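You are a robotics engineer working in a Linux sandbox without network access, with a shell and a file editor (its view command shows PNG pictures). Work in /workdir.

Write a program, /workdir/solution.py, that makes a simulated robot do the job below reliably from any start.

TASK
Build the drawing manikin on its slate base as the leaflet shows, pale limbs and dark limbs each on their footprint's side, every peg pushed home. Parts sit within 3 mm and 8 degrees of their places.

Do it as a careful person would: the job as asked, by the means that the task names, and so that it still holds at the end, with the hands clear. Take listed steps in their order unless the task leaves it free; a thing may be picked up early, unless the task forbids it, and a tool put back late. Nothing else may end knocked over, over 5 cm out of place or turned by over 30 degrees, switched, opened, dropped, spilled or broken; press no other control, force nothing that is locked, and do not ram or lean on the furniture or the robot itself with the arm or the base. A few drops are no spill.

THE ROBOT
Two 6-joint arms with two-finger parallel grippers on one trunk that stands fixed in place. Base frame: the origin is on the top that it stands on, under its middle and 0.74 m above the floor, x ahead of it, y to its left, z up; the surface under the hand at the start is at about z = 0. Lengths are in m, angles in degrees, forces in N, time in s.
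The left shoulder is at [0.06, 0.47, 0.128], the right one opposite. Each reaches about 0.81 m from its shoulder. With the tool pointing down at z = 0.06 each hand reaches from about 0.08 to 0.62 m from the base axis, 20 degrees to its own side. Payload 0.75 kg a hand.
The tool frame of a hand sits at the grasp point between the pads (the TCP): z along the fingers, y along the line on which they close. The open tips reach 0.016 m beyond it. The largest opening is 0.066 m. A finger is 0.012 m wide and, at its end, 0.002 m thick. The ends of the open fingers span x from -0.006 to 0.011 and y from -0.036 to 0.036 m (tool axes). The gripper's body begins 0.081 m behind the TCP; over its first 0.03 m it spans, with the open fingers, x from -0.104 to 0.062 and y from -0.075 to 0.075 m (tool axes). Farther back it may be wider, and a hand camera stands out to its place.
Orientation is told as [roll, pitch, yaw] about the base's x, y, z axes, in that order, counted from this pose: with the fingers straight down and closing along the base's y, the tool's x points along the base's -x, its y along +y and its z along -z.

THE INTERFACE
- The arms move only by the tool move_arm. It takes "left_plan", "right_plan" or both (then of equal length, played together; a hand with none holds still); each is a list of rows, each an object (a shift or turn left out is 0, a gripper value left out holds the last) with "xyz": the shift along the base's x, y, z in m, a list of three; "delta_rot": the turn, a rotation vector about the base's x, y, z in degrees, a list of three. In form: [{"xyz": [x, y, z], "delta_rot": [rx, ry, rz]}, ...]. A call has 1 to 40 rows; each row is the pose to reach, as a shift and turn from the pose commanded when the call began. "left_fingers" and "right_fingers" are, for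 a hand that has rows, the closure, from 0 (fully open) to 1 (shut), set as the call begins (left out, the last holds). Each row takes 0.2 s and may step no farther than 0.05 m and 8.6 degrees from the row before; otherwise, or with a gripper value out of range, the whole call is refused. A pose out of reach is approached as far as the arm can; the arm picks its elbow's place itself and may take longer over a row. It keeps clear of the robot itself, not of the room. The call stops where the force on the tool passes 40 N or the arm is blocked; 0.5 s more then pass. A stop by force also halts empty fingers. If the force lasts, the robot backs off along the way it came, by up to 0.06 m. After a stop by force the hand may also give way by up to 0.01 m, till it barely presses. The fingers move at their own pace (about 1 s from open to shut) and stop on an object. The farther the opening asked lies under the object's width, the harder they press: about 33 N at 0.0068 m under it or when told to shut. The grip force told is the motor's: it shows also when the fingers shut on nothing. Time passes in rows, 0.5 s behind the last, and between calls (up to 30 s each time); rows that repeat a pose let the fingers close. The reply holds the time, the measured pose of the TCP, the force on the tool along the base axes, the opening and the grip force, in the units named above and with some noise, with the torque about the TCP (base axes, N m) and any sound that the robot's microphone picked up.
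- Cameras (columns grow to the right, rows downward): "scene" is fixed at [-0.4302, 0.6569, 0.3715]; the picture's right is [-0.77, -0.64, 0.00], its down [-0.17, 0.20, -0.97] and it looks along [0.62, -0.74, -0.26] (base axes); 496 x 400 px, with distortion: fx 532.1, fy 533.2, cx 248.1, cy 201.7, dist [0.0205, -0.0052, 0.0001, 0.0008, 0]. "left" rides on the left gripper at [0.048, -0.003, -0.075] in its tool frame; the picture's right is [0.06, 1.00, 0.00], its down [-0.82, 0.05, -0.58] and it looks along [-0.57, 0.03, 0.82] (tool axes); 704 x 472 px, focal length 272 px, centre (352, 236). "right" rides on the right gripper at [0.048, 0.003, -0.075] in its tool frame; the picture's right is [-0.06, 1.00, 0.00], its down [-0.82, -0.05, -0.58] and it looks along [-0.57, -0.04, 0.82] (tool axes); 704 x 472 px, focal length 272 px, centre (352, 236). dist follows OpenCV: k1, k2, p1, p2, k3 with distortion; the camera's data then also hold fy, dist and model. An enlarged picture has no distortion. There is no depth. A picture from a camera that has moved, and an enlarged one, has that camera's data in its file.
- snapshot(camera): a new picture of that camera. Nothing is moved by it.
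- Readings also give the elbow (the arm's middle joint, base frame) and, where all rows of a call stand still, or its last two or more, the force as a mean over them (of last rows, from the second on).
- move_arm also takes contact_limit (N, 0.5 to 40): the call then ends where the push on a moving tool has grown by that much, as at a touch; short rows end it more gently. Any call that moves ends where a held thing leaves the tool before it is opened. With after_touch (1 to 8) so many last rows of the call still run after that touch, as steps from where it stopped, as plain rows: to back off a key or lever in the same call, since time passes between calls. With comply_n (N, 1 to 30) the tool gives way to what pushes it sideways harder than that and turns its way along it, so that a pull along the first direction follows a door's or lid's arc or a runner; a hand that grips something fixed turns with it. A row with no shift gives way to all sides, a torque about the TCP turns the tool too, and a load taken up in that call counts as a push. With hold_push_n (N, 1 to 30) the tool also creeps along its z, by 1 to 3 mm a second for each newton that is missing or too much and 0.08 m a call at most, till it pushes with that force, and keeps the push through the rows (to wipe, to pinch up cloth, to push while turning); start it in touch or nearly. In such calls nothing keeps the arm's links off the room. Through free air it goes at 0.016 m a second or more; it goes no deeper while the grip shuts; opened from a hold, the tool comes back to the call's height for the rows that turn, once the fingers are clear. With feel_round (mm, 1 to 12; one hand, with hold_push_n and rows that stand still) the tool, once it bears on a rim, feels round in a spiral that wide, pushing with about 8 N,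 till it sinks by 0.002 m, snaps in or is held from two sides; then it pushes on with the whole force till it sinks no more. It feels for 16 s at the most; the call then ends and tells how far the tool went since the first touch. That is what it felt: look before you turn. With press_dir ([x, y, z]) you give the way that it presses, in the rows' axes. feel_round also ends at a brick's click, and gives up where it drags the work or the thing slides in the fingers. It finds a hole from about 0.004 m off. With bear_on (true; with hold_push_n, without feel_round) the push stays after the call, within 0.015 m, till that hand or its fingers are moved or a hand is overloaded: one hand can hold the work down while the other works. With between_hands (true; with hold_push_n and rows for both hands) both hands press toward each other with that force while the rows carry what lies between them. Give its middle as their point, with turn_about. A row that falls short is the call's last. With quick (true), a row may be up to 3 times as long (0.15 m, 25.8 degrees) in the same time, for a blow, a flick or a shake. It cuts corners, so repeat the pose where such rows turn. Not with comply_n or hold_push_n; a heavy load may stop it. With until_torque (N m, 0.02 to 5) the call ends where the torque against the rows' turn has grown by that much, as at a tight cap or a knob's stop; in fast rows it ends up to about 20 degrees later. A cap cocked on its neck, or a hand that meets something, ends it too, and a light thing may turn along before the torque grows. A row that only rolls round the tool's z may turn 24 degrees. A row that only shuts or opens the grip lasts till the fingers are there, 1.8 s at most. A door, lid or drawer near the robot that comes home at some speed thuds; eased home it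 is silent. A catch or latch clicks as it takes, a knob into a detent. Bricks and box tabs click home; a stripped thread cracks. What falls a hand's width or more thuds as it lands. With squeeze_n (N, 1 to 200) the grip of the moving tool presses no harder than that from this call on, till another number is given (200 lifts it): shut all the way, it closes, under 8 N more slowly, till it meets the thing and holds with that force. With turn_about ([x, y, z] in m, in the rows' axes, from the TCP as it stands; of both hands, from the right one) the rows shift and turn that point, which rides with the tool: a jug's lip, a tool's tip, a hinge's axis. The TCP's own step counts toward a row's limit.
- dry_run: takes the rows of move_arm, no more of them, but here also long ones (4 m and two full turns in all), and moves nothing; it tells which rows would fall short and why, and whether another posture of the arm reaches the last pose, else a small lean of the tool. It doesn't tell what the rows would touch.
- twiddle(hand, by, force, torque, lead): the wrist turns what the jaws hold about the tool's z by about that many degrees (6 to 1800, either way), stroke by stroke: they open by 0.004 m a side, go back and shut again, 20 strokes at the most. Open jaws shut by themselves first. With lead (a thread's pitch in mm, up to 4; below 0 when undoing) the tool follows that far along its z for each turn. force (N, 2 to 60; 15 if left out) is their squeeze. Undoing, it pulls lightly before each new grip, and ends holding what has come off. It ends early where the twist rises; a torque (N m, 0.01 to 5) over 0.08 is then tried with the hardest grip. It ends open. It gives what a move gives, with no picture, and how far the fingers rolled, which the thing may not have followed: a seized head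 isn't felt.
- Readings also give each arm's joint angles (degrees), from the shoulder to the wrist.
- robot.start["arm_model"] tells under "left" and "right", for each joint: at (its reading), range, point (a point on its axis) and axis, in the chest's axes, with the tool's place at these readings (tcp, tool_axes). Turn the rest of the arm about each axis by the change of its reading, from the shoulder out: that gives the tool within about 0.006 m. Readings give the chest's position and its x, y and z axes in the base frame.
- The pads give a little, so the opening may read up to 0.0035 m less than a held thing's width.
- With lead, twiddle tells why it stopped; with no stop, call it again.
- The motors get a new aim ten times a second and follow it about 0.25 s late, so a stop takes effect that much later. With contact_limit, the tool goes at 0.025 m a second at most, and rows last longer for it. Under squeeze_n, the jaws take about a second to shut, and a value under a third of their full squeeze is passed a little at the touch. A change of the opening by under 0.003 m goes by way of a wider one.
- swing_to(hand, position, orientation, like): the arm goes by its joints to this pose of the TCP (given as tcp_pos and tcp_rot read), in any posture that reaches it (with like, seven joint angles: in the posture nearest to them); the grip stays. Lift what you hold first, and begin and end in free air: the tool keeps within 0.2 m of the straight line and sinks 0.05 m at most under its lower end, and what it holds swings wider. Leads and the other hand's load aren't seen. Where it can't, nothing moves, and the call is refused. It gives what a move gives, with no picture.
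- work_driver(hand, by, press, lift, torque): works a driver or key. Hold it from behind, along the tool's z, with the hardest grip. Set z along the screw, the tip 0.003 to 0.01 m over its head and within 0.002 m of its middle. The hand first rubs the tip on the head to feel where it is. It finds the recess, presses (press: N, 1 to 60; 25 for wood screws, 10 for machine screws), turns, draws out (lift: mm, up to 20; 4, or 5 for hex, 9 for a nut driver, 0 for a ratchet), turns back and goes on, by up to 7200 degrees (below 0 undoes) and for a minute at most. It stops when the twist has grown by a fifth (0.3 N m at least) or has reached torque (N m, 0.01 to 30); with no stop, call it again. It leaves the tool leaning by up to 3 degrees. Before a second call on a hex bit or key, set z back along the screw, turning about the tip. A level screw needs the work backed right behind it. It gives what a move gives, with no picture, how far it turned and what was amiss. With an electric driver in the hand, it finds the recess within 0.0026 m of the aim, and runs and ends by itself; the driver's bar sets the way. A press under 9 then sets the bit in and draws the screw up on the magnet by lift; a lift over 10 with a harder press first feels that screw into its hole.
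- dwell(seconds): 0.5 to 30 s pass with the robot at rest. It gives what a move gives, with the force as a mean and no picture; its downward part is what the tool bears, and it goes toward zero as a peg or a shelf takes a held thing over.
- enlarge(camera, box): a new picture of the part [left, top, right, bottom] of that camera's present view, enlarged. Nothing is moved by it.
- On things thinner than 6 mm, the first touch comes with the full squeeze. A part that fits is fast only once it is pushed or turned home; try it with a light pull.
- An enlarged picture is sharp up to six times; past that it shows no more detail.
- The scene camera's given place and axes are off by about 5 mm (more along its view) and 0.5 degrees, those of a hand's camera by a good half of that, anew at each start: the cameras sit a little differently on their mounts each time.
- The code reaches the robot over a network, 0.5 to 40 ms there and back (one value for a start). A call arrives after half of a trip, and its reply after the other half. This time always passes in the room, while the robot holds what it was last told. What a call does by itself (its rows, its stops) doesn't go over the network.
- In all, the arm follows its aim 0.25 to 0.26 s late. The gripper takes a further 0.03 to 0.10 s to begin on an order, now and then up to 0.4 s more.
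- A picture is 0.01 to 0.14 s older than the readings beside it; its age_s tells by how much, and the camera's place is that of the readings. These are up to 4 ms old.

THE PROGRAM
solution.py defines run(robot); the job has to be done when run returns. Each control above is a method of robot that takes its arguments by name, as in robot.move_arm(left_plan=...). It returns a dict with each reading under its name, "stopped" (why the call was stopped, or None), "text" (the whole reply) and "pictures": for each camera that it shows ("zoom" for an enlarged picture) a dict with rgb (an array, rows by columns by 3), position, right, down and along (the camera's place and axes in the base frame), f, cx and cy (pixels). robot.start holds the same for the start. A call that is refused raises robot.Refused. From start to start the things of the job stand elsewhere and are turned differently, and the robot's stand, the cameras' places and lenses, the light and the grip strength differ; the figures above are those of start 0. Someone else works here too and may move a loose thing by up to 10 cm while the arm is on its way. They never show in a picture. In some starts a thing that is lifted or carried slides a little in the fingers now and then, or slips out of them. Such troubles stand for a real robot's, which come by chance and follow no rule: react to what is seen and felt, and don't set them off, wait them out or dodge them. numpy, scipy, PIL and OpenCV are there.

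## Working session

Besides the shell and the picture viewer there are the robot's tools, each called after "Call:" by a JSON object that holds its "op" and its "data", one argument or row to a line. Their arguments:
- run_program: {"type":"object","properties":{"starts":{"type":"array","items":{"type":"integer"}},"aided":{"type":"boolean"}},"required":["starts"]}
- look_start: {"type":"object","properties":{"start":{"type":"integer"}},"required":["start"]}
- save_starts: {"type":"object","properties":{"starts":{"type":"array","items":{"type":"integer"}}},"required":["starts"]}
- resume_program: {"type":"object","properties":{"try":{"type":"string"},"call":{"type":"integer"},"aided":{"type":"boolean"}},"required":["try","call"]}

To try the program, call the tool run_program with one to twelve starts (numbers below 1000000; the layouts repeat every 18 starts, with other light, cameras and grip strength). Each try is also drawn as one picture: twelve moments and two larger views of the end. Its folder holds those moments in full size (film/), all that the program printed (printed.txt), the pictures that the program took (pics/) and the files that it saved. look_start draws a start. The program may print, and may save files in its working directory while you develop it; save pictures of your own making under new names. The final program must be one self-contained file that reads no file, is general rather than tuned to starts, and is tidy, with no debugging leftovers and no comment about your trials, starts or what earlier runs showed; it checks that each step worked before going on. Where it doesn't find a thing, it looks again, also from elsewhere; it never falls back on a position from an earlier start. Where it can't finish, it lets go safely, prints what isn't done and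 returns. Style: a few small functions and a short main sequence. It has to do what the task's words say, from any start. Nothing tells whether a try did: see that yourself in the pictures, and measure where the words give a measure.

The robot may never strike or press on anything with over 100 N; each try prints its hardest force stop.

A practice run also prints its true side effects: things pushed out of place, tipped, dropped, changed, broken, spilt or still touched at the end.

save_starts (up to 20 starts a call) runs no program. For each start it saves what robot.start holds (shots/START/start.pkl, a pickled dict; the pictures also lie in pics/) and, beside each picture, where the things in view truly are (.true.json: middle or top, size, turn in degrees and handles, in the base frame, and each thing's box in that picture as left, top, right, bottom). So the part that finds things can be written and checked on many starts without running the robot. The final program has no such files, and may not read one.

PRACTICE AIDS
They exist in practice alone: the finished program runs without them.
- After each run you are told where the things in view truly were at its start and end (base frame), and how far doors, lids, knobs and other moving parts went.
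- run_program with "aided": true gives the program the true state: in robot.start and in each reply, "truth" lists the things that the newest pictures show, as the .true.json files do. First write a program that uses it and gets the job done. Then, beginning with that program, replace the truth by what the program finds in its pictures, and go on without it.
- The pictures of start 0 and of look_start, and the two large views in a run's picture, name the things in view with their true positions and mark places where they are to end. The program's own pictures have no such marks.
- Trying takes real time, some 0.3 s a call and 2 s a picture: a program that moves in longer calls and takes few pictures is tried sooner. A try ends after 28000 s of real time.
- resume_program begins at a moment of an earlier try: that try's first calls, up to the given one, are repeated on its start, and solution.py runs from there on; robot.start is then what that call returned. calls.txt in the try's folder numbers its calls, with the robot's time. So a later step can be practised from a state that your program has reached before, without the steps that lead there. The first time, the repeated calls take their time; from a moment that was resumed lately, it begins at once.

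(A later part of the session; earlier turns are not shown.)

```bash
cd /workdir && wc -l src/*.py dev/*.py
```

```text
   122 src/10_geometry.py
    91 src/20_shapes.py
    65 src/25_kit.py
   227 src/30_vision.py
   147 src/35_finding.py
   147 src/40_arm.py
    93 src/50_calibration.py
   164 src/60_planning.py
    56 src/70_bench.py
   159 src/80_job.py
    24 dev/a6.py
    19 dev/a7.py
    11 dev/a8.py
     4 dev/all.py
    15 dev/d.py
    19 dev/data.py
    15 dev/e1.py
    11 dev/e2.py
    28 dev/e3.py
    14 dev/e4.py
     9 dev/e5.py
    14 dev/e6.py
    51 dev/env.py
    58 dev/fingerfit.py
    85 dev/hook.py
    30 dev/init1.py
    66 dev/kin.py
    19 dev/kinfit.py
    19 dev/ov.py
    13 dev/plot.py
    23 dev/rect.py
   108 dev/shapefit.py
    43 dev/shapes.py
     4 dev/sub.py
    33 dev/t_find.py
    21 dev/t_parts.py
    10 dev/tr.py
    83 dev/vis.py
    69 dev/x1.py
    14 dev/x2.py
    58 dev/x3.py
     9 dev/x4.py
    31 dev/xlib.py
  2301 total
```

```bash
cd /workdir && cat src/10_geometry.py src/20_shapes.py src/25_kit.py
```

```text
"""Builds the drawing manikin on its slate base, part by part, guided by the hand cameras."""
import re
from functools import cached_property

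import cv2
import numpy as np
from scipy.interpolate import CubicSpline
from scipy.ndimage import gaussian_filter1d, maximum_filter1d
from scipy.optimize import least_squares
from scipy.spatial import ConvexHull
from scipy.spatial.transform import Rotation

MM = 0.001
DEG = np.pi / 180
MM_DEG = np.repeat([MM, DEG], 3)
SIDES = {"left": 1.0, "right": -1.0}


class Trouble(Exception):
    """A step did not work out."""


# ---------------------------------------------------------------- geometry

def pose(rotation=np.eye(3), position=(0, 0, 0)):
    frame = np.eye(4)
    frame[:3, :3], frame[:3, 3] = rotation, position
    return frame


def shift(x=0.0, y=0.0, z=0.0):
    return pose(position=(x, y, z))


def turn(x=0.0, y=0.0, z=0.0):
    return pose(cv2.Rodrigues(np.array([x, y, z], float))[0])


def nudge(six):
    """A small motion from three shifts and a rotation vector."""
    return pose(turn(*six[3:])[:3, :3], six[:3])


def inverse(frame):
    return pose(frame[:3, :3].T, -frame[:3, :3].T @ frame[:3, 3])


def apply(frame, points):
    return np.asarray(points) @ frame[:3, :3].T + frame[:3, 3]


def change(start, end):
    """Shift and rotation vector that lead from one pose to another."""
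    rotation = Rotation.from_matrix(end[:3, :3] @ start[:3, :3].T)
    return np.r_[end[:3, 3] - start[:3, 3], rotation.as_rotvec()]


def changed(start, six):
    return pose(turn(*six[3:])[:3, :3] @ start[:3, :3], start[:3, 3] + six[:3])


def distance(one, other):
    return np.linalg.norm(one[:3, 3] - other[:3, 3])


def yaw_of(frame):
    return np.arctan2(frame[1, 0], frame[0, 0])


def levelled(frame, height):
    return shift(*frame[:2, 3], height) @ turn(z=yaw_of(frame))


def tool_pose(position, heading, tilt):
    """The fingers lean by tilt from straight down toward the heading; the camera is below."""
    return shift(*position) @ turn(z=heading) @ turn(y=np.pi - tilt)


# ---------------------------------------------------------------- arm kinematics

UPPER_ARM = np.array([0.05955, 0.0, 0.3])
FOREARM, WRIST_TO_TCP = 0.3, 0.1998
JOINT_RANGE = np.radians([[-170, -100, 20, -170, 12, -170], [170, 67, 172, 170, 122, 170]])


def shoulder(side):
    return np.array([0.06, 0.47 * SIDES[side], 0.128])


def forward(side, q):
    elbow = shift(*shoulder(side)) @ turn(z=q[0]) @ turn(y=q[1]) @ shift(*UPPER_ARM)
    wrist = elbow @ turn(y=q[2] - np.pi / 2) @ shift(FOREARM) @ turn(x=q[3]) @ turn(y=q[4])
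    return wrist @ turn(x=q[5]) @ shift(WRIST_TO_TCP) @ turn(y=np.pi / 2)


def wrist_radius(q):
    """How far the wrist stands out from the axis of the arm's waist."""
    return UPPER_ARM @ [np.cos(q[1]), 0, np.sin(q[1])] + FOREARM * np.sin(q[1] + q[2])


def jacobian(side, q, held=np.eye(4)):
    """How a frame that rides on the tool shifts and turns with each joint."""
    here = forward(side, q) @ held
    return np.stack([change(here, forward(side, q + d) @ held) for d in 1e-4 * np.eye(6)], 1) / 1e-4


def joints_for(side, tool):
    """Joint angles, elbow up, for a pose of the tool; the elbow is straight if it is too far."""
    x, y, z = tool[:3, 3] - WRIST_TO_TCP * tool[:3, 2] - shoulder(side)
    reach, upper = np.linalg.norm([x, y, z]), np.linalg.norm(UPPER_ARM)
    crank = np.arctan2(UPPER_ARM[0], UPPER_ARM[2])
    cosines = [(upper**2 + reach**2 - FOREARM**2) / (2 * upper * reach),
               (upper**2 + FOREARM**2 - reach**2) / (2 * upper * FOREARM)]
    at_shoulder, at_elbow = np.arccos(np.clip(cosines, -1, 1))
    waist = np.arctan2(y, x)
    lift = np.arctan2(np.hypot(x, y), z) - at_shoulder - crank
    bend = np.pi - at_elbow + crank
    m = (turn(z=waist) @ turn(y=lift + bend - np.pi / 2)).T @ tool @ turn(y=-np.pi / 2)
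    return np.array([waist, lift, bend, np.arctan2(m[1, 0], -m[2, 0]),
                     np.arccos(np.clip(m[0, 0], -1, 1)), np.arctan2(m[0, 1], m[0, 2])])


# ---------------------------------------------------------------- shapes of the kit
# A shape is a list of convex pieces, each a cloud of points. Measures are given in mm.
# A part's origin is the mouth of its socket, with z up and x toward the dark side.

_ANGLES = np.linspace(0, 2 * np.pi, 48, endpoint=False)
ROUND = np.stack([np.cos(_ANGLES), np.sin(_ANGLES)], 1)
SQUARE = np.array([[1.0, 1.0], [-1.0, 1.0], [-1.0, -1.0], [1.0, -1.0]])


def loft(z, rx, ry=None, x=0, y=0, section=ROUND, smooth=False):
    """Rings of the given half widths and centres, stacked along z."""
    rings = np.stack(np.broadcast_arrays(z, rx, rx if ry is None else ry, x, y), 1).astype(float)
    if smooth:
        count = len(rings)
        rings = CubicSpline(np.arange(count), rings)(np.linspace(0, count - 1, 3 * count - 2))
    xy = rings[:, None, 1:3] * section + rings[:, None, 3:5]
    return np.dstack([xy, np.repeat(rings[:, :1], len(section), 1)]).reshape(-1, 3) * MM


def barrel(*args, **kwargs):
    return loft(*args, **kwargs, smooth=True)


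def ball(z, radius, bottom, top, x=0):
    """A ball that is cut off flat below and above."""
    ends = np.arcsin(np.clip(np.array([bottom - z, top - z]) / radius, -1, 1))
    latitude = np.linspace(*ends, 15)
    return loft(z + radius * np.sin(latitude), radius * np.cos(latitude), x=x)


def slab(half_x, half_y, bottom, top, rounding):
    corners = loft([bottom + rounding, top - rounding], half_x - rounding, half_y - rounding,
                   section=SQUARE)
    bead = ball(0, rounding, -rounding, rounding)[::2]
    outward = np.sign(corners - corners.mean(0))
    return np.vstack([c + bead[(bead * o > -1e-9).all(1)] for c, o in zip(corners, outward)])


def peg(z, x=0, length=10.5, section=ROUND):
    return loft([z, z + length - 1.3, z + length], [3, 3, 1.68], x=x, section=section)


_SHIN = barrel([0, 11.9, 25.8, 39.6, 52.4, 58.6, 62.1],
               [6.67, 7.66, 9.57, 11.05, 10.64, 9.47, 7.69]).reshape(-1, len(ROUND), 3)
SHAPES = {
    "foot": [barrel([0, 2.9, 7.2, 10.6, 15], [9.5, 10, 9.9, 8.95, 7.3],
                    [22.4, 23.25, 20.8, 14.65, 6.9], y=[-10.2, -9.9, -8.2, -3, 0.4]),
             ball(20.1, 8.45, 13.2, 26), peg(26)],
    "shin": [np.vstack(_SHIN[:4]), np.vstack(_SHIN[3:6]), np.vstack(_SHIN[5:]),
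             ball(67.55, 9.2, 60, 74), peg(74)],
    "thigh": [barrel([0, 10, 25.1, 41.8, 55.3, 60.7, 64.1],
                     [8.33, 10.34, 12.41, 13.74, 13.07, 11.72, 9.63]),
              ball(70.3, 10.92, 61.5, 78), peg(78)],
    "pelvis": [barrel([0, 6.85, 16, 24.1, 30.2], [28, 29.84, 28.65, 24.07, 17.2],
                      [14.4, 17.2, 17.7, 15.75, 12.5]),
               ball(39.2, 15.43, 26.8, 50), peg(50, section=SQUARE)],
    "chest": [barrel([0, 14, 30.1, 45, 53, 59.1, 62.7],
                     [15.94, 22.04, 27.31, 28.37, 27.22, 18.45, 6.07],
                     [12.24, 15.58, 18.88, 18.31, 16.41, 12, 6.05]),
              slab(53, 7, 32, 40, 3.1), peg(62),
              peg(40, 43, 15.3, SQUARE), peg(40, -43, 15.3, SQUARE)],
    "neck": [barrel([0, 4.7, 12.2, 18], [7.61, 9.13, 8.71, 6.95]), peg(18)],
    "head": [barrel([0, 8.1, 17.7, 28.6, 36.65, 42.2, 44.3],
                    [7.13, 11.92, 14.87, 16.01, 13.51, 8.21, 0.5])],
    "upper arm": [ball(9, 12, 0, 21),
                  barrel([9, 16.3, 25.7, 37.2, 46.9], [7.2, 8.64, 8.93, 7.98, 6.17],
                         y=9)[:, [2, 0, 1]],
                  ball(9, 9.47, 0, 15.5, x=54), peg(15.5, 54)],
    "forearm": [barrel([0, 8.35, 18.7, 32.1, 46], [7, 8.67, 8.7, 7.23, 5.74]),
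                ball(50.8, 7.45, 44.8, 56), peg(56)],
    "hand": [barrel([0, 8.3, 17.6, 28.2, 34.7, 38.1], [6.05, 9.67, 10.92, 10.03, 6.81, 2.94],
                    [6.07, 6.62, 5.93, 4.31, 3.13, 1.89]),
             barrel([9, 16.1, 23], [3.24, 2.63, 2.03], x=[6.24, 12.07, 13.59])],
}
BASE_PIECES = [(slab(64.8, 54.9, 0, 22.1, 3.2), "slate"),
               (loft([22.2], 12.6, 26.25, x=-17, y=-10), "print"),
               (loft([22.2], 12.6, 26.25, x=17, y=-10), "print"),
               (peg(22, -17, 8.1, SQUARE), "pale"), (peg(22, 17, 8.1, SQUARE), "dark")]
MAT_TOP = 9 * MM

# One finger in the tool's frame, with y counted from half the opening.
FINGER_BLADE = MM * np.array([[8.84, 0, 16.44], [-0.98, -0.1, 16.18], [8.62, 1.59, 17.09],
                              [-22.17, 5.83, -41.46], [19.08, 25.22, -35.99], [19.4, 7.9, -36]])
FINGER_KNUCKLE = loft([7, 38], 9, 15, x=14, y=-50)[:, [0, 2, 1]]


def finger_pieces(width, pieces=(FINGER_BLADE, FINGER_KNUCKLE)):
    return [((piece + [0, width / 2, 0]) * [1, side, 1], "finger")
            for piece in pieces for side in (1, -1)]


# ---------------------------------------------------------------- the parts and their places

# The leaflet's order: each kind with the place of its socket on the dark side (x, z in mm).
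LEAFLET = [("foot", 17, 22), ("shin", 17, 48), ("thigh", 17, 122), ("pelvis", 0, 200),
           ("chest", 0, 250), ("neck", 0, 312), ("head", 0, 330), ("upper arm", 43, 290),
           ("forearm", 97, 305.5), ("hand", 97, 361.5)]
SLIP_FITS = ("pelvis", "upper arm", "forearm", "hand")  # they slide home; the others snap
ROUND_KINDS = ("shin", "thigh", "neck", "head", "forearm")


class Part:
    """One part: its shape, its place on the base, and where it was last seen lying loose."""

    def __init__(self, kind, tone, place):
        self.kind, self.tone, self.place = kind, tone, place
        self.name = f"{tone} {kind}" if place[0, 3] else kind
        self.pieces = [(cloud, tone) for cloud in SHAPES[kind]]
        self.coarse = [cloud if len(cloud) < 50 else cloud[::3] for cloud in SHAPES[kind]]
        self.cloud = np.vstack(self.coarse)
        volumes = [ConvexHull(cloud).volume for cloud in self.coarse]
        self.volume = sum(volumes)
        self.middle = np.average([cloud.mean(0) for cloud in self.coarse], 0, volumes)
        self.round = kind in ROUND_KINDS
        self.peg_length = {"foot": 8, "upper arm": 15.3}.get(kind, 10.5) * MM
        self.pose, self.home, self.carrier = None, False, None

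    def alike(self, step=15 * DEG):
        """The turns about its axis after which it looks the same."""
        if not self.round:
            step = np.pi if self.kind in ("pelvis", "chest") else 2 * np.pi
        return [turn(z=angle) for angle in np.arange(0, 2 * np.pi - 1e-6, step)]

    def apart(self, one, other):
        """How far its points lie from each other in two poses, at most."""
        points = self.cloud[::7] * ([0, 0, 1] if self.round else 1)
        return min(np.linalg.norm(apply(one @ twist, points) - apply(other, points), axis=1).max()
                   for twist in self.alike(2 * np.pi))

    def lying(self):
        """The ways in which it can lie on a level surface at height zero."""
        faces = ConvexHull(self.cloud).equations
        down, depth = faces[:, :3], -faces @ np.r_[self.middle, 1]
        ways, known = [], [np.array([0, 0, -1.0])]
        for i in np.argsort(depth):
            steady = depth[i] <= min(2.2 * depth.min(), depth[down @ down[i] > 0.9].min())
            if steady and (np.array(known) @ down[i]).max() < 0.9:
                known += [apply(twist, down[i]) for twist in self.alike()]
                tipped = Rotation.align_vectors([0, 0, -1], down[i])[0].as_matrix()
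                ways.append(pose(tipped, (0, 0, -faces[i, 3])))
        return ways


def kit():
    parts = []
    for kind, x, z in LEAFLET:
        for tone, side in (("pale", -1), ("dark", 1)) if x else (("pale", 0),):
            # Elbows point outward and thumbs inward.
            about = np.pi * ((kind, tone) in (("upper arm", "pale"), ("hand", "dark")))
            parts.append(Part(kind, tone, shift(side * x * MM, 0, z * MM) @ turn(z=about)))
    for number, part in enumerate(parts[2:], 2):
        part.carrier = min(parts[:number], key=lambda other: np.linalg.norm(
            apply(other.place, other.cloud) - part.place[:3, 3], axis=1).min())
    return parts
```

```bash
cd /workdir && cat src/30_vision.py src/35_finding.py
```

```text
# ---------------------------------------------------------------- seeing
# A body is a pair: its pieces, each with its tone, and its pose in the camera's frame.

LAYER = {"slate": 0, "print": 1, "pale": 2, "dark": 2, "finger": 3}
TONES = list(LAYER)


class View:
    """A picture from a hand: its lens, the camera's pose and the bodies that ride with it."""

    def __init__(self, picture, camera=None, riders=(), white=None):
        self.image = cv2.GaussianBlur(np.asarray(picture["rgb"], np.float32), (0, 0), 0.6)
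        self.size = np.array(self.image.shape[1::-1])
        self.focal = picture["f"]
        self.centre = np.array([picture["cx"], picture["cy"]]) - 0.5
        self.camera, self.riders, self.white = camera, list(riders), white

    @cached_property
    def wood(self):
        return wood_map(self)

    def pixels(self, points):
        return points[..., :2] / points[..., 2:] * self.focal + self.centre

    def direction(self, pixel):
        ray = self.camera[:3, :3] @ np.append((pixel - self.centre) / self.focal, 1.0)
        return ray / np.linalg.norm(ray)

    def on_level(self, pixel, height):
        """The point at this height that shows in the pixel."""
        ray = self.direction(pixel)
        return self.camera[:3, 3] + ray * (height - self.camera[2, 3]) / ray[2]

    def bodies(self, things):
        """Things of the room, each its pieces and pose, as bodies; the riders come last."""
        room = inverse(self.camera)
        return [(pieces, room @ frame) for pieces, frame in things] + self.riders

    def covered(self, things):
        """Where the fingers or the wood of these things show, with some margin."""
        tones = paint(self, silhouettes(self, self.bodies(things)))[..., 1]
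        return cv2.dilate(tones, np.ones((5, 5))) > TONES.index("slate") + 1


def silhouettes(view, bodies):
    """The convex outlines of all pieces in view, from the back to the front."""
    found = []
    for number, (pieces, frame) in enumerate(bodies):
        for cloud, tone in pieces:
            points = apply(frame, cloud)
            points = points[points[:, 2] > 8 * MM]
            pixels = view.pixels(points)
            if len(points) > 2 and (pixels.max(0) > 0).all() and (pixels.min(0) < view.size).all():
                hull = cv2.convexHull(pixels.astype(np.float32), returnPoints=False)[:, 0]
                order = (LAYER[tone], -np.linalg.norm(points.mean(0)))
                found.append((order, number, TONES.index(tone), points[hull]))
    return [item[1:] for item in sorted(found, key=lambda item: item[0])]


def paint(view, hulls):
    """For each pixel the body and the tone that lie in front, counted from one."""
    labels = np.zeros((*view.size[::-1], 2), np.uint8)
    for number, tone, corners in hulls:
        polygon = np.round(view.pixels(corners) * 16).astype(np.int32)
        cv2.fillConvexPoly(labels, polygon, (number + 1, tone + 1), shift=4)
    return labels


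def walk_round(view, corners, gap):
    """Evenly spaced points on a convex outline, with their outward normals in the picture."""
    after = np.roll(corners, -1, 0)
    sides = view.pixels(after) - view.pixels(corners)
    lengths = np.hypot(*sides.T) + 1e-9
    way = np.r_[0, np.cumsum(lengths)]
    gap = min(gap, way[-1] / 16)
    stops = np.arange(gap / 2, way[-1], gap)
    i = np.searchsorted(way, stops) - 1
    share = ((stops - way[i]) / lengths[i])[:, None]
    share = share * corners[i, 2:] / (share * corners[i, 2:] + (1 - share) * after[i, 2:])
    normals = sides[i, ::-1] * [1, -1] / lengths[i, None]
    return corners[i] + share * (after[i] - corners[i]), normals


class Outline:
    """The points at which the bodies ought to show an edge in a view."""

    def __init__(self, view, bodies):
        hulls = silhouettes(view, bodies)
        labels = paint(view, hulls)
        rows = [np.zeros((0, 8))]
        for number, tone, corners in hulls:
            points, normals = walk_round(view, corners, 12 if TONES[tone] == "slate" else 5)
            pixels = view.pixels(points)
            framed = ((pixels > 5) & (pixels < view.size - 6)).all(1)
            points, normals, pixels = points[framed], normals[framed], pixels[framed]
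            inner, near, far = (labels[tuple(np.round(pixels + d * normals).astype(int).T[::-1])]
                                for d in (-1, 2, 4))
            clear = (inner == (number + 1, tone + 1)).all(1)
            for blocker in (tone + 1, TONES.index("finger") + 1):
                clear &= (near[:, 1] != blocker) & (far[:, 1] != blocker)
            weight = edge_trust(apply(inverse(bodies[number][1]), points), TONES[tone]) * clear
            tags = np.tile([number, tone], (len(points), 1))
            rows.append(np.c_[points, normals, weight, tags][weight > 0])
        rows = np.vstack(rows)
        self.view, self.points, self.normals = view, rows[:, :3], rows[:, 3:5]
        self.weight, self.body, self.tone = rows[:, 5], *rows[:, 6:].T.astype(int)

    def edges(self, reach):
        """Offsets along each normal, in half pixels, and how clear an edge lies at each."""
        offsets = np.arange(-reach - 4, reach + 4.1, 0.5)
        normals = self.normals[:, None, None]
        grid = (self.view.pixels(self.points)[:, None, None] + offsets[:, None, None] * normals
                + np.arange(-2, 3)[:, None] * normals[..., ::-1] * [-1, 1])
        colours = cv2.remap(self.view.image, grid.reshape(len(grid), -1, 2).astype(np.float32),
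                            None, cv2.INTER_LINEAR, borderMode=cv2.BORDER_REPLICATE)
        colours = colours.reshape(*grid.shape[:3], 3).mean(2)
        slope = np.linalg.norm(gaussian_filter1d(colours, 1.6, axis=1, order=1), axis=2)
        before, here, after = slope[:, 7:-9], slope[:, 8:-8], slope[:, 9:-7]
        peak = (here > before) & (here >= maximum_filter1d(slope, 7, axis=1)[:, 8:-8])
        fine = 0.25 * (before - after) / np.minimum(before - 2 * here + after, -1e-6)
        logs = np.log(gaussian_filter1d(colours, 1.2, axis=1) + 10)
        inside, step = logs[:, 4:-12], logs[:, 4:-12] - logs[:, 12:-4]
        contrast = step.mean(2) ** 2 + 27 * step.var(2)
        woody = np.clip((inside[..., 0] - inside[..., 2] - 0.05) / 0.2, 0.1, 1)
        # Dark wood is glossy: its rim looks grey, but still darker than a light ground.
        shaded = (self.tone[:, None] == TONES.index("dark")) & (step.mean(2) < 0)
        woody[shaded] = np.maximum(woody[shaded], 0.75)
        woody[np.isin(self.tone, [TONES.index("slate"), TONES.index("finger")])] = 1
        return offsets[8:-8] + fine * peak, peak * woody * contrast / (contrast + 0.04)

    def match(self, blur):
        """For each point the offset of the likeliest edge and the belief in it."""
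        if not len(self.points):
            return np.zeros(0), np.zeros(0)
        offsets, clarity = self.edges(int(3 * blur + 1))
        belief = clarity * np.exp(-0.5 * (offsets / blur) ** 2)
        best = np.arange(len(belief)), belief.argmax(1)
        return offsets[best], belief[best]

    def levers(self):
        """How far each point moves along its normal as its body shifts and turns."""
        depth = self.points[:, 2:]
        along = -(self.normals * self.points[:, :2]).sum(1, keepdims=True) / depth
        push = np.hstack([self.normals, along]) * self.view.focal / depth
        return np.hstack([push, np.cross(self.points, push)])


def edge_trust(local, tone):
    """Rims that may lie in their own shadow count little; of a finger only the blade counts."""
    x, _, z = local.T
    if tone == "finger":
        return 1.0 * ((z > -18 * MM) | ((x < 0.33 * z - 6 * MM) & (z > -38 * MM)))
    return np.where(z < 1.5 * MM, 0.2, 1.0) * (0.5 if tone == "slate" else 1.0)


def motions(scene, guess, spread):
    """For each view, how its bodies shift and turn with one spread of each unknown."""
    def frames(values):
        return [np.array([frame for _, frame in bodies]) for _, bodies in scene(values)]

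    undo = [np.linalg.inv(stack) for stack in frames(guess)]
    tried = [frames(guess + 1e-3 * step) for step in np.diag(spread)]
    result = []
    for i, back in enumerate(undo):
        d = np.array([trial[i] for trial in tried]) @ back
        six = np.concatenate([d[..., :3, 3], d[..., [2, 0, 1], [1, 2, 0]]], axis=2) / 1e-3
        result.append(six.transpose(1, 2, 0))
    return result


def best_draw(outlines, slopes, start, reach):
    """The step, in spreads, that lays the most outline points on edges within reach."""
    clarity = np.vstack([o.edges(reach)[1] * o.weight[:, None] for o in outlines if len(o.points)])
    few = slice(None, None, len(clarity) // 300 + 1)
    clarity, slopes = np.pad(clarity[few], ((0, 0), (1, 1))), np.vstack(slopes)[few]
    rows, random = np.arange(len(slopes)), np.random.default_rng(0)
    steps = np.zeros((1, len(start)))
    scatter = np.eye(len(start))
    for blur in reach / 8 * 0.6 ** np.arange(4):
        drawn = random.normal(size=(3000, len(start))) @ scatter.T
        steps = np.vstack([steps, steps[random.integers(len(steps), size=3000)] + drawn])
        field = gaussian_filter1d(maximum_filter1d(clarity, int(3 * blur) | 1, axis=1), 1.5 * blur)
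        field[:, [0, -1]] = 0
        columns = np.clip(np.round(2 * (steps @ slopes.T + reach)) + 1, 0, 4 * reach + 2)
        score = field[rows, columns.astype(int)].mean(1) - 0.003 * ((start + steps) ** 2).sum(1)
        steps = steps[np.argsort(-score)[:25]]
        stiffness = slopes.T @ slopes / len(slopes) / (0.6 * blur) ** 2 + 2 * np.eye(len(start))
        scatter = np.linalg.cholesky(np.linalg.inv(stiffness))
    return steps[0]


def fit(scene, spread, guess=None, reach=0, blurs=(4, 2.5, 1.5, 1, 1)):
    """The unknowns that lay the outlines of a scene on the edges in its pictures.

    scene(unknowns) lists (view, bodies); the unknowns are expected within their spread of zero.
    With a reach (pixels) the outlines are first sought that far from where they are guessed.
    """
    spread = np.asarray(spread, float)
    guess = np.zeros(len(spread)) if guess is None else np.array(guess, float)
    for blur in (None,) * bool(reach) + tuple(blurs):
        outlines = [Outline(view, bodies) for view, bodies in scene(guess)]
        if not any(len(o.points) for o in outlines):
            break
        slopes = [np.einsum("ij,ijk->ik", o.levers(), motion[o.body])
                  for o, motion in zip(outlines, motions(scene, guess, spread))]
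        if blur is None:
            guess += spread * best_draw(outlines, slopes, guess / spread, reach)
            continue
        stiffness, pull = np.eye(len(spread)), -guess / spread
        for outline, slope in zip(outlines, slopes):
            offset, belief = outline.match(blur)
            weighted = slope.T * belief * outline.weight / blur**2
            stiffness, pull = stiffness + weighted @ slope, pull + weighted @ offset
        guess += spread * np.linalg.solve(stiffness, pull)
    return guess


def support(sights, numbers):
    """The share of these bodies' outlines that lies on edges, over a list of (view, bodies)."""
    found = total = 0.0
    for view, bodies in sights:
        outline = Outline(view, bodies)
        weight = outline.weight * np.isin(outline.body, numbers)
        found, total = found + weight @ outline.match(1.2)[1], total + weight.sum()
    return found / (total + 3)


# ---------------------------------------------------------------- finding things by their wood

def white_of(view):
    """The colour of the table top, which fills most of a view from above."""
    logs = np.log(view.image + 6).reshape(-1, 3)
    logs = logs[view.image.reshape(-1, 3).max(1) < 248]
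    return np.median(logs[logs.mean(1) > np.percentile(logs.mean(1), 75)], 0)


def wood_map(view):
    """For each pixel 0, or 1 if it has the colour of pale wood, or 2 if that of dark wood."""
    red, green, blue = np.moveaxis(np.log(view.image + 6) - view.white, 2, 0)
    warmth = red - blue
    sure = (warmth > 0.14) & (red - green > 0.25 * warmth)
    sure &= (green - blue > 0.3 * (red - green) - 0.12) & (view.image[..., 0] > 12)
    sure = cv2.morphologyEx(sure.astype(np.uint8), cv2.MORPH_OPEN, np.ones((3, 3)))
    # Glossy rims mirror what the wood stands on, so they need only be warmer than that.
    rim = int(view.focal / 110) * 2 + 1
    ground = cv2.erode(cv2.blur(warmth, (5, 5)), np.ones((3 * rim, 3 * rim)))
    wood = sure | (cv2.dilate(sure, np.ones((rim, rim))) & (warmth > ground + 0.2))
    darkness = cv2.blur(sure * (red - green - 0.53 * warmth), (rim, rim))
    return wood * np.where(darkness > 0, 2, 1)


class Blob:
    """A connected patch of wood colour."""

    def __init__(self, view, contour, tones):
        self.view = view
        self.corner, size = np.reshape(cv2.boundingRect(contour), (2, 2))
        self.mask = cv2.fillPoly(np.zeros(size[::-1], np.uint8), [contour - self.corner], 1) > 0
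        pixels = np.argwhere(self.mask)[:, ::-1] + self.corner
        self.area, self.centre = len(pixels), pixels.mean(0)
        counts = np.bincount(tones[pixels[:, 1], pixels[:, 0]], minlength=3)
        self.tone = "dark" if counts[2] > counts[1] else "pale"


def blobs_in(view, known=()):
    """The patches of wood in a view, leaving out the known things."""
    tones = view.wood * ~view.covered(known)
    contours = cv2.findContours((tones > 0).astype(np.uint8), cv2.RETR_EXTERNAL,
                                cv2.CHAIN_APPROX_SIMPLE)[0]
    blobs = [Blob(view, contour, tones) for contour in contours if cv2.contourArea(contour) > 40]
    return [blob for blob in blobs if view.direction(blob.centre)[2] < -0.4]


def guess_base(view):
    """Poses of the base at which a pale and a dark patch would be its two footprints."""
    blobs, poses = blobs_in(view), []
    for pale, dark in ((a, b) for a in blobs for b in blobs if (a.tone, b.tone) == ("pale", "dark")):
        a, b = (view.on_level(blob.centre, 22 * MM) for blob in (pale, dark))
        if 22 * MM < np.linalg.norm(b - a) < 52 * MM and 0.55 < pale.area / dark.area < 1.8:
            yaw = np.arctan2(*(b - a)[1::-1])
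            poses.append(shift(*(a + b)[:2] / 2) @ turn(z=yaw) @ shift(y=10 * MM))
    return poses


def fit_thing(views, pieces, frame, spread, reach, known=(), pivot=None):
    """The pose near frame that suits the views best, and the share of the outline found there.

    The spread holds three shifts in mm and three turns in degrees, in the pivot's frame.
    """
    if pivot is None:
        pivot = shift(*apply(frame, np.vstack([cloud for cloud, _ in pieces]).mean(0)))

    def moved(six):
        return pivot @ nudge(six) @ inverse(pivot) @ frame

    def scene(six):
        return [(view, view.bodies([(pieces, moved(six)), *known])) for view in views]

    six = fit(scene, np.multiply(spread, MM_DEG), reach=reach)
    return moved(six), support(scene(six), [0])


def see_base(view):
    """The pose of the bare base, or None."""
    fits = [fit_thing([view], BASE_PIECES, guess, (12, 12, 15, 4, 4, 4), 20)
            for guess in guess_base(view)]
    frame, share = max(fits, key=lambda item: item[1], default=(None, 0))
    return frame if share > 0.55 else None


def overlap(blob, part, frame):
    """Slides a part at its height onto a patch: how well it covers the patch, and its pose."""
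    view = blob.view
    frame = frame.copy()
    middle = apply(frame, part.middle)
    frame[:3, 3] += view.on_level(blob.centre, middle[2]) - middle
    seen = inverse(view.camera) @ frame
    hulls = [cv2.convexHull(view.pixels(apply(seen, cloud)).astype(np.float32))[:, 0]
             for cloud in part.coarse]
    origin = np.floor(np.vstack(hulls).min(0))
    shape = np.zeros((np.vstack(hulls).max(0) - origin + 2).astype(int)[::-1], np.uint8)
    for hull in hulls:
        cv2.fillConvexPoly(shape, ((hull - origin) * 16).astype(np.int32), 1, shift=4)
    pixels = np.argwhere(shape)[:, ::-1]
    centre = pixels.mean(0)
    x, y = np.round(pixels - centre + blob.centre - blob.corner).astype(int).T
    inside = (x >= 0) & (y >= 0) & (x < blob.mask.shape[1]) & (y < blob.mask.shape[0])
    common = blob.mask[y[inside], x[inside]].sum()
    frame[:3, 3] += view.on_level(blob.centre, middle[2]) - view.on_level(centre + origin, middle[2])
    return common / (blob.area + len(pixels) - common), frame


def guess_part(blobs, part, rests):
    """For each patch that the part might be, how well it fits at best, and in which pose."""
    guesses = []
    for blob in (blob for blob in blobs if blob.tone == part.tone):
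        for rest in rests:
            spins = np.arange(0, 360, 360 if part.round and rest[2, 2] > 0.99 else 15) * DEG
            tried = [overlap(blob, part, turn(z=spin) @ rest) for spin in spins[::3]]
            if max(score for score, _ in tried) > 0.4:
                tried = [overlap(blob, part, turn(z=spin) @ rest) for spin in spins]
                scores = np.array([score for score, _ in tried])
                best = scores >= np.maximum(0.55, maximum_filter1d(scores, 9, mode="wrap"))
                guesses += [tried[i] for i in np.flatnonzero(best)]
    return [frame for _, frame in sorted(guesses, key=lambda item: -item[0])]


def agreement(views, part, frame, known):
    """How well a part's silhouettes agree with the patches of wood that they lie on, 0 to 1."""
    shares, weights = [0], [20]
    for view in views:
        free = ~view.covered(known)
        shows = paint(view, silhouettes(view, view.bodies([(part.pieces, frame)])))[..., 0] == 1
        shows &= free
        patches = cv2.connectedComponents(((view.wood > 0) & free).astype(np.uint8))[1]
        touched = np.isin(patches, np.unique(patches[shows])) & (patches > 0)
        same = shows & (view.wood == (1 if part.tone == "pale" else 2))
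        shares.append(same.sum() / max((shows | touched).sum(), 1))
        weights.append(shows.sum())
    return np.average(shares, weights=weights)


def see_part(views, blobs, part, rests, spread, known):
    """The best pose of a part over several views, and how well the pictures bear it out."""
    tried, best = [], (None, 0)
    for guess in guess_part(blobs, part, rests):
        if len(tried) < 4 * len(rests) and all(part.apart(guess, t) > 10 * MM for t in tried):
            tried.append(guess)
            frame, share = fit_thing(views, part.pieces, guess, spread, 14)
            share = np.sqrt(share * agreement(views, part, frame, known))
            best = max(best, (frame, share), key=lambda item: item[1])
    return best
```

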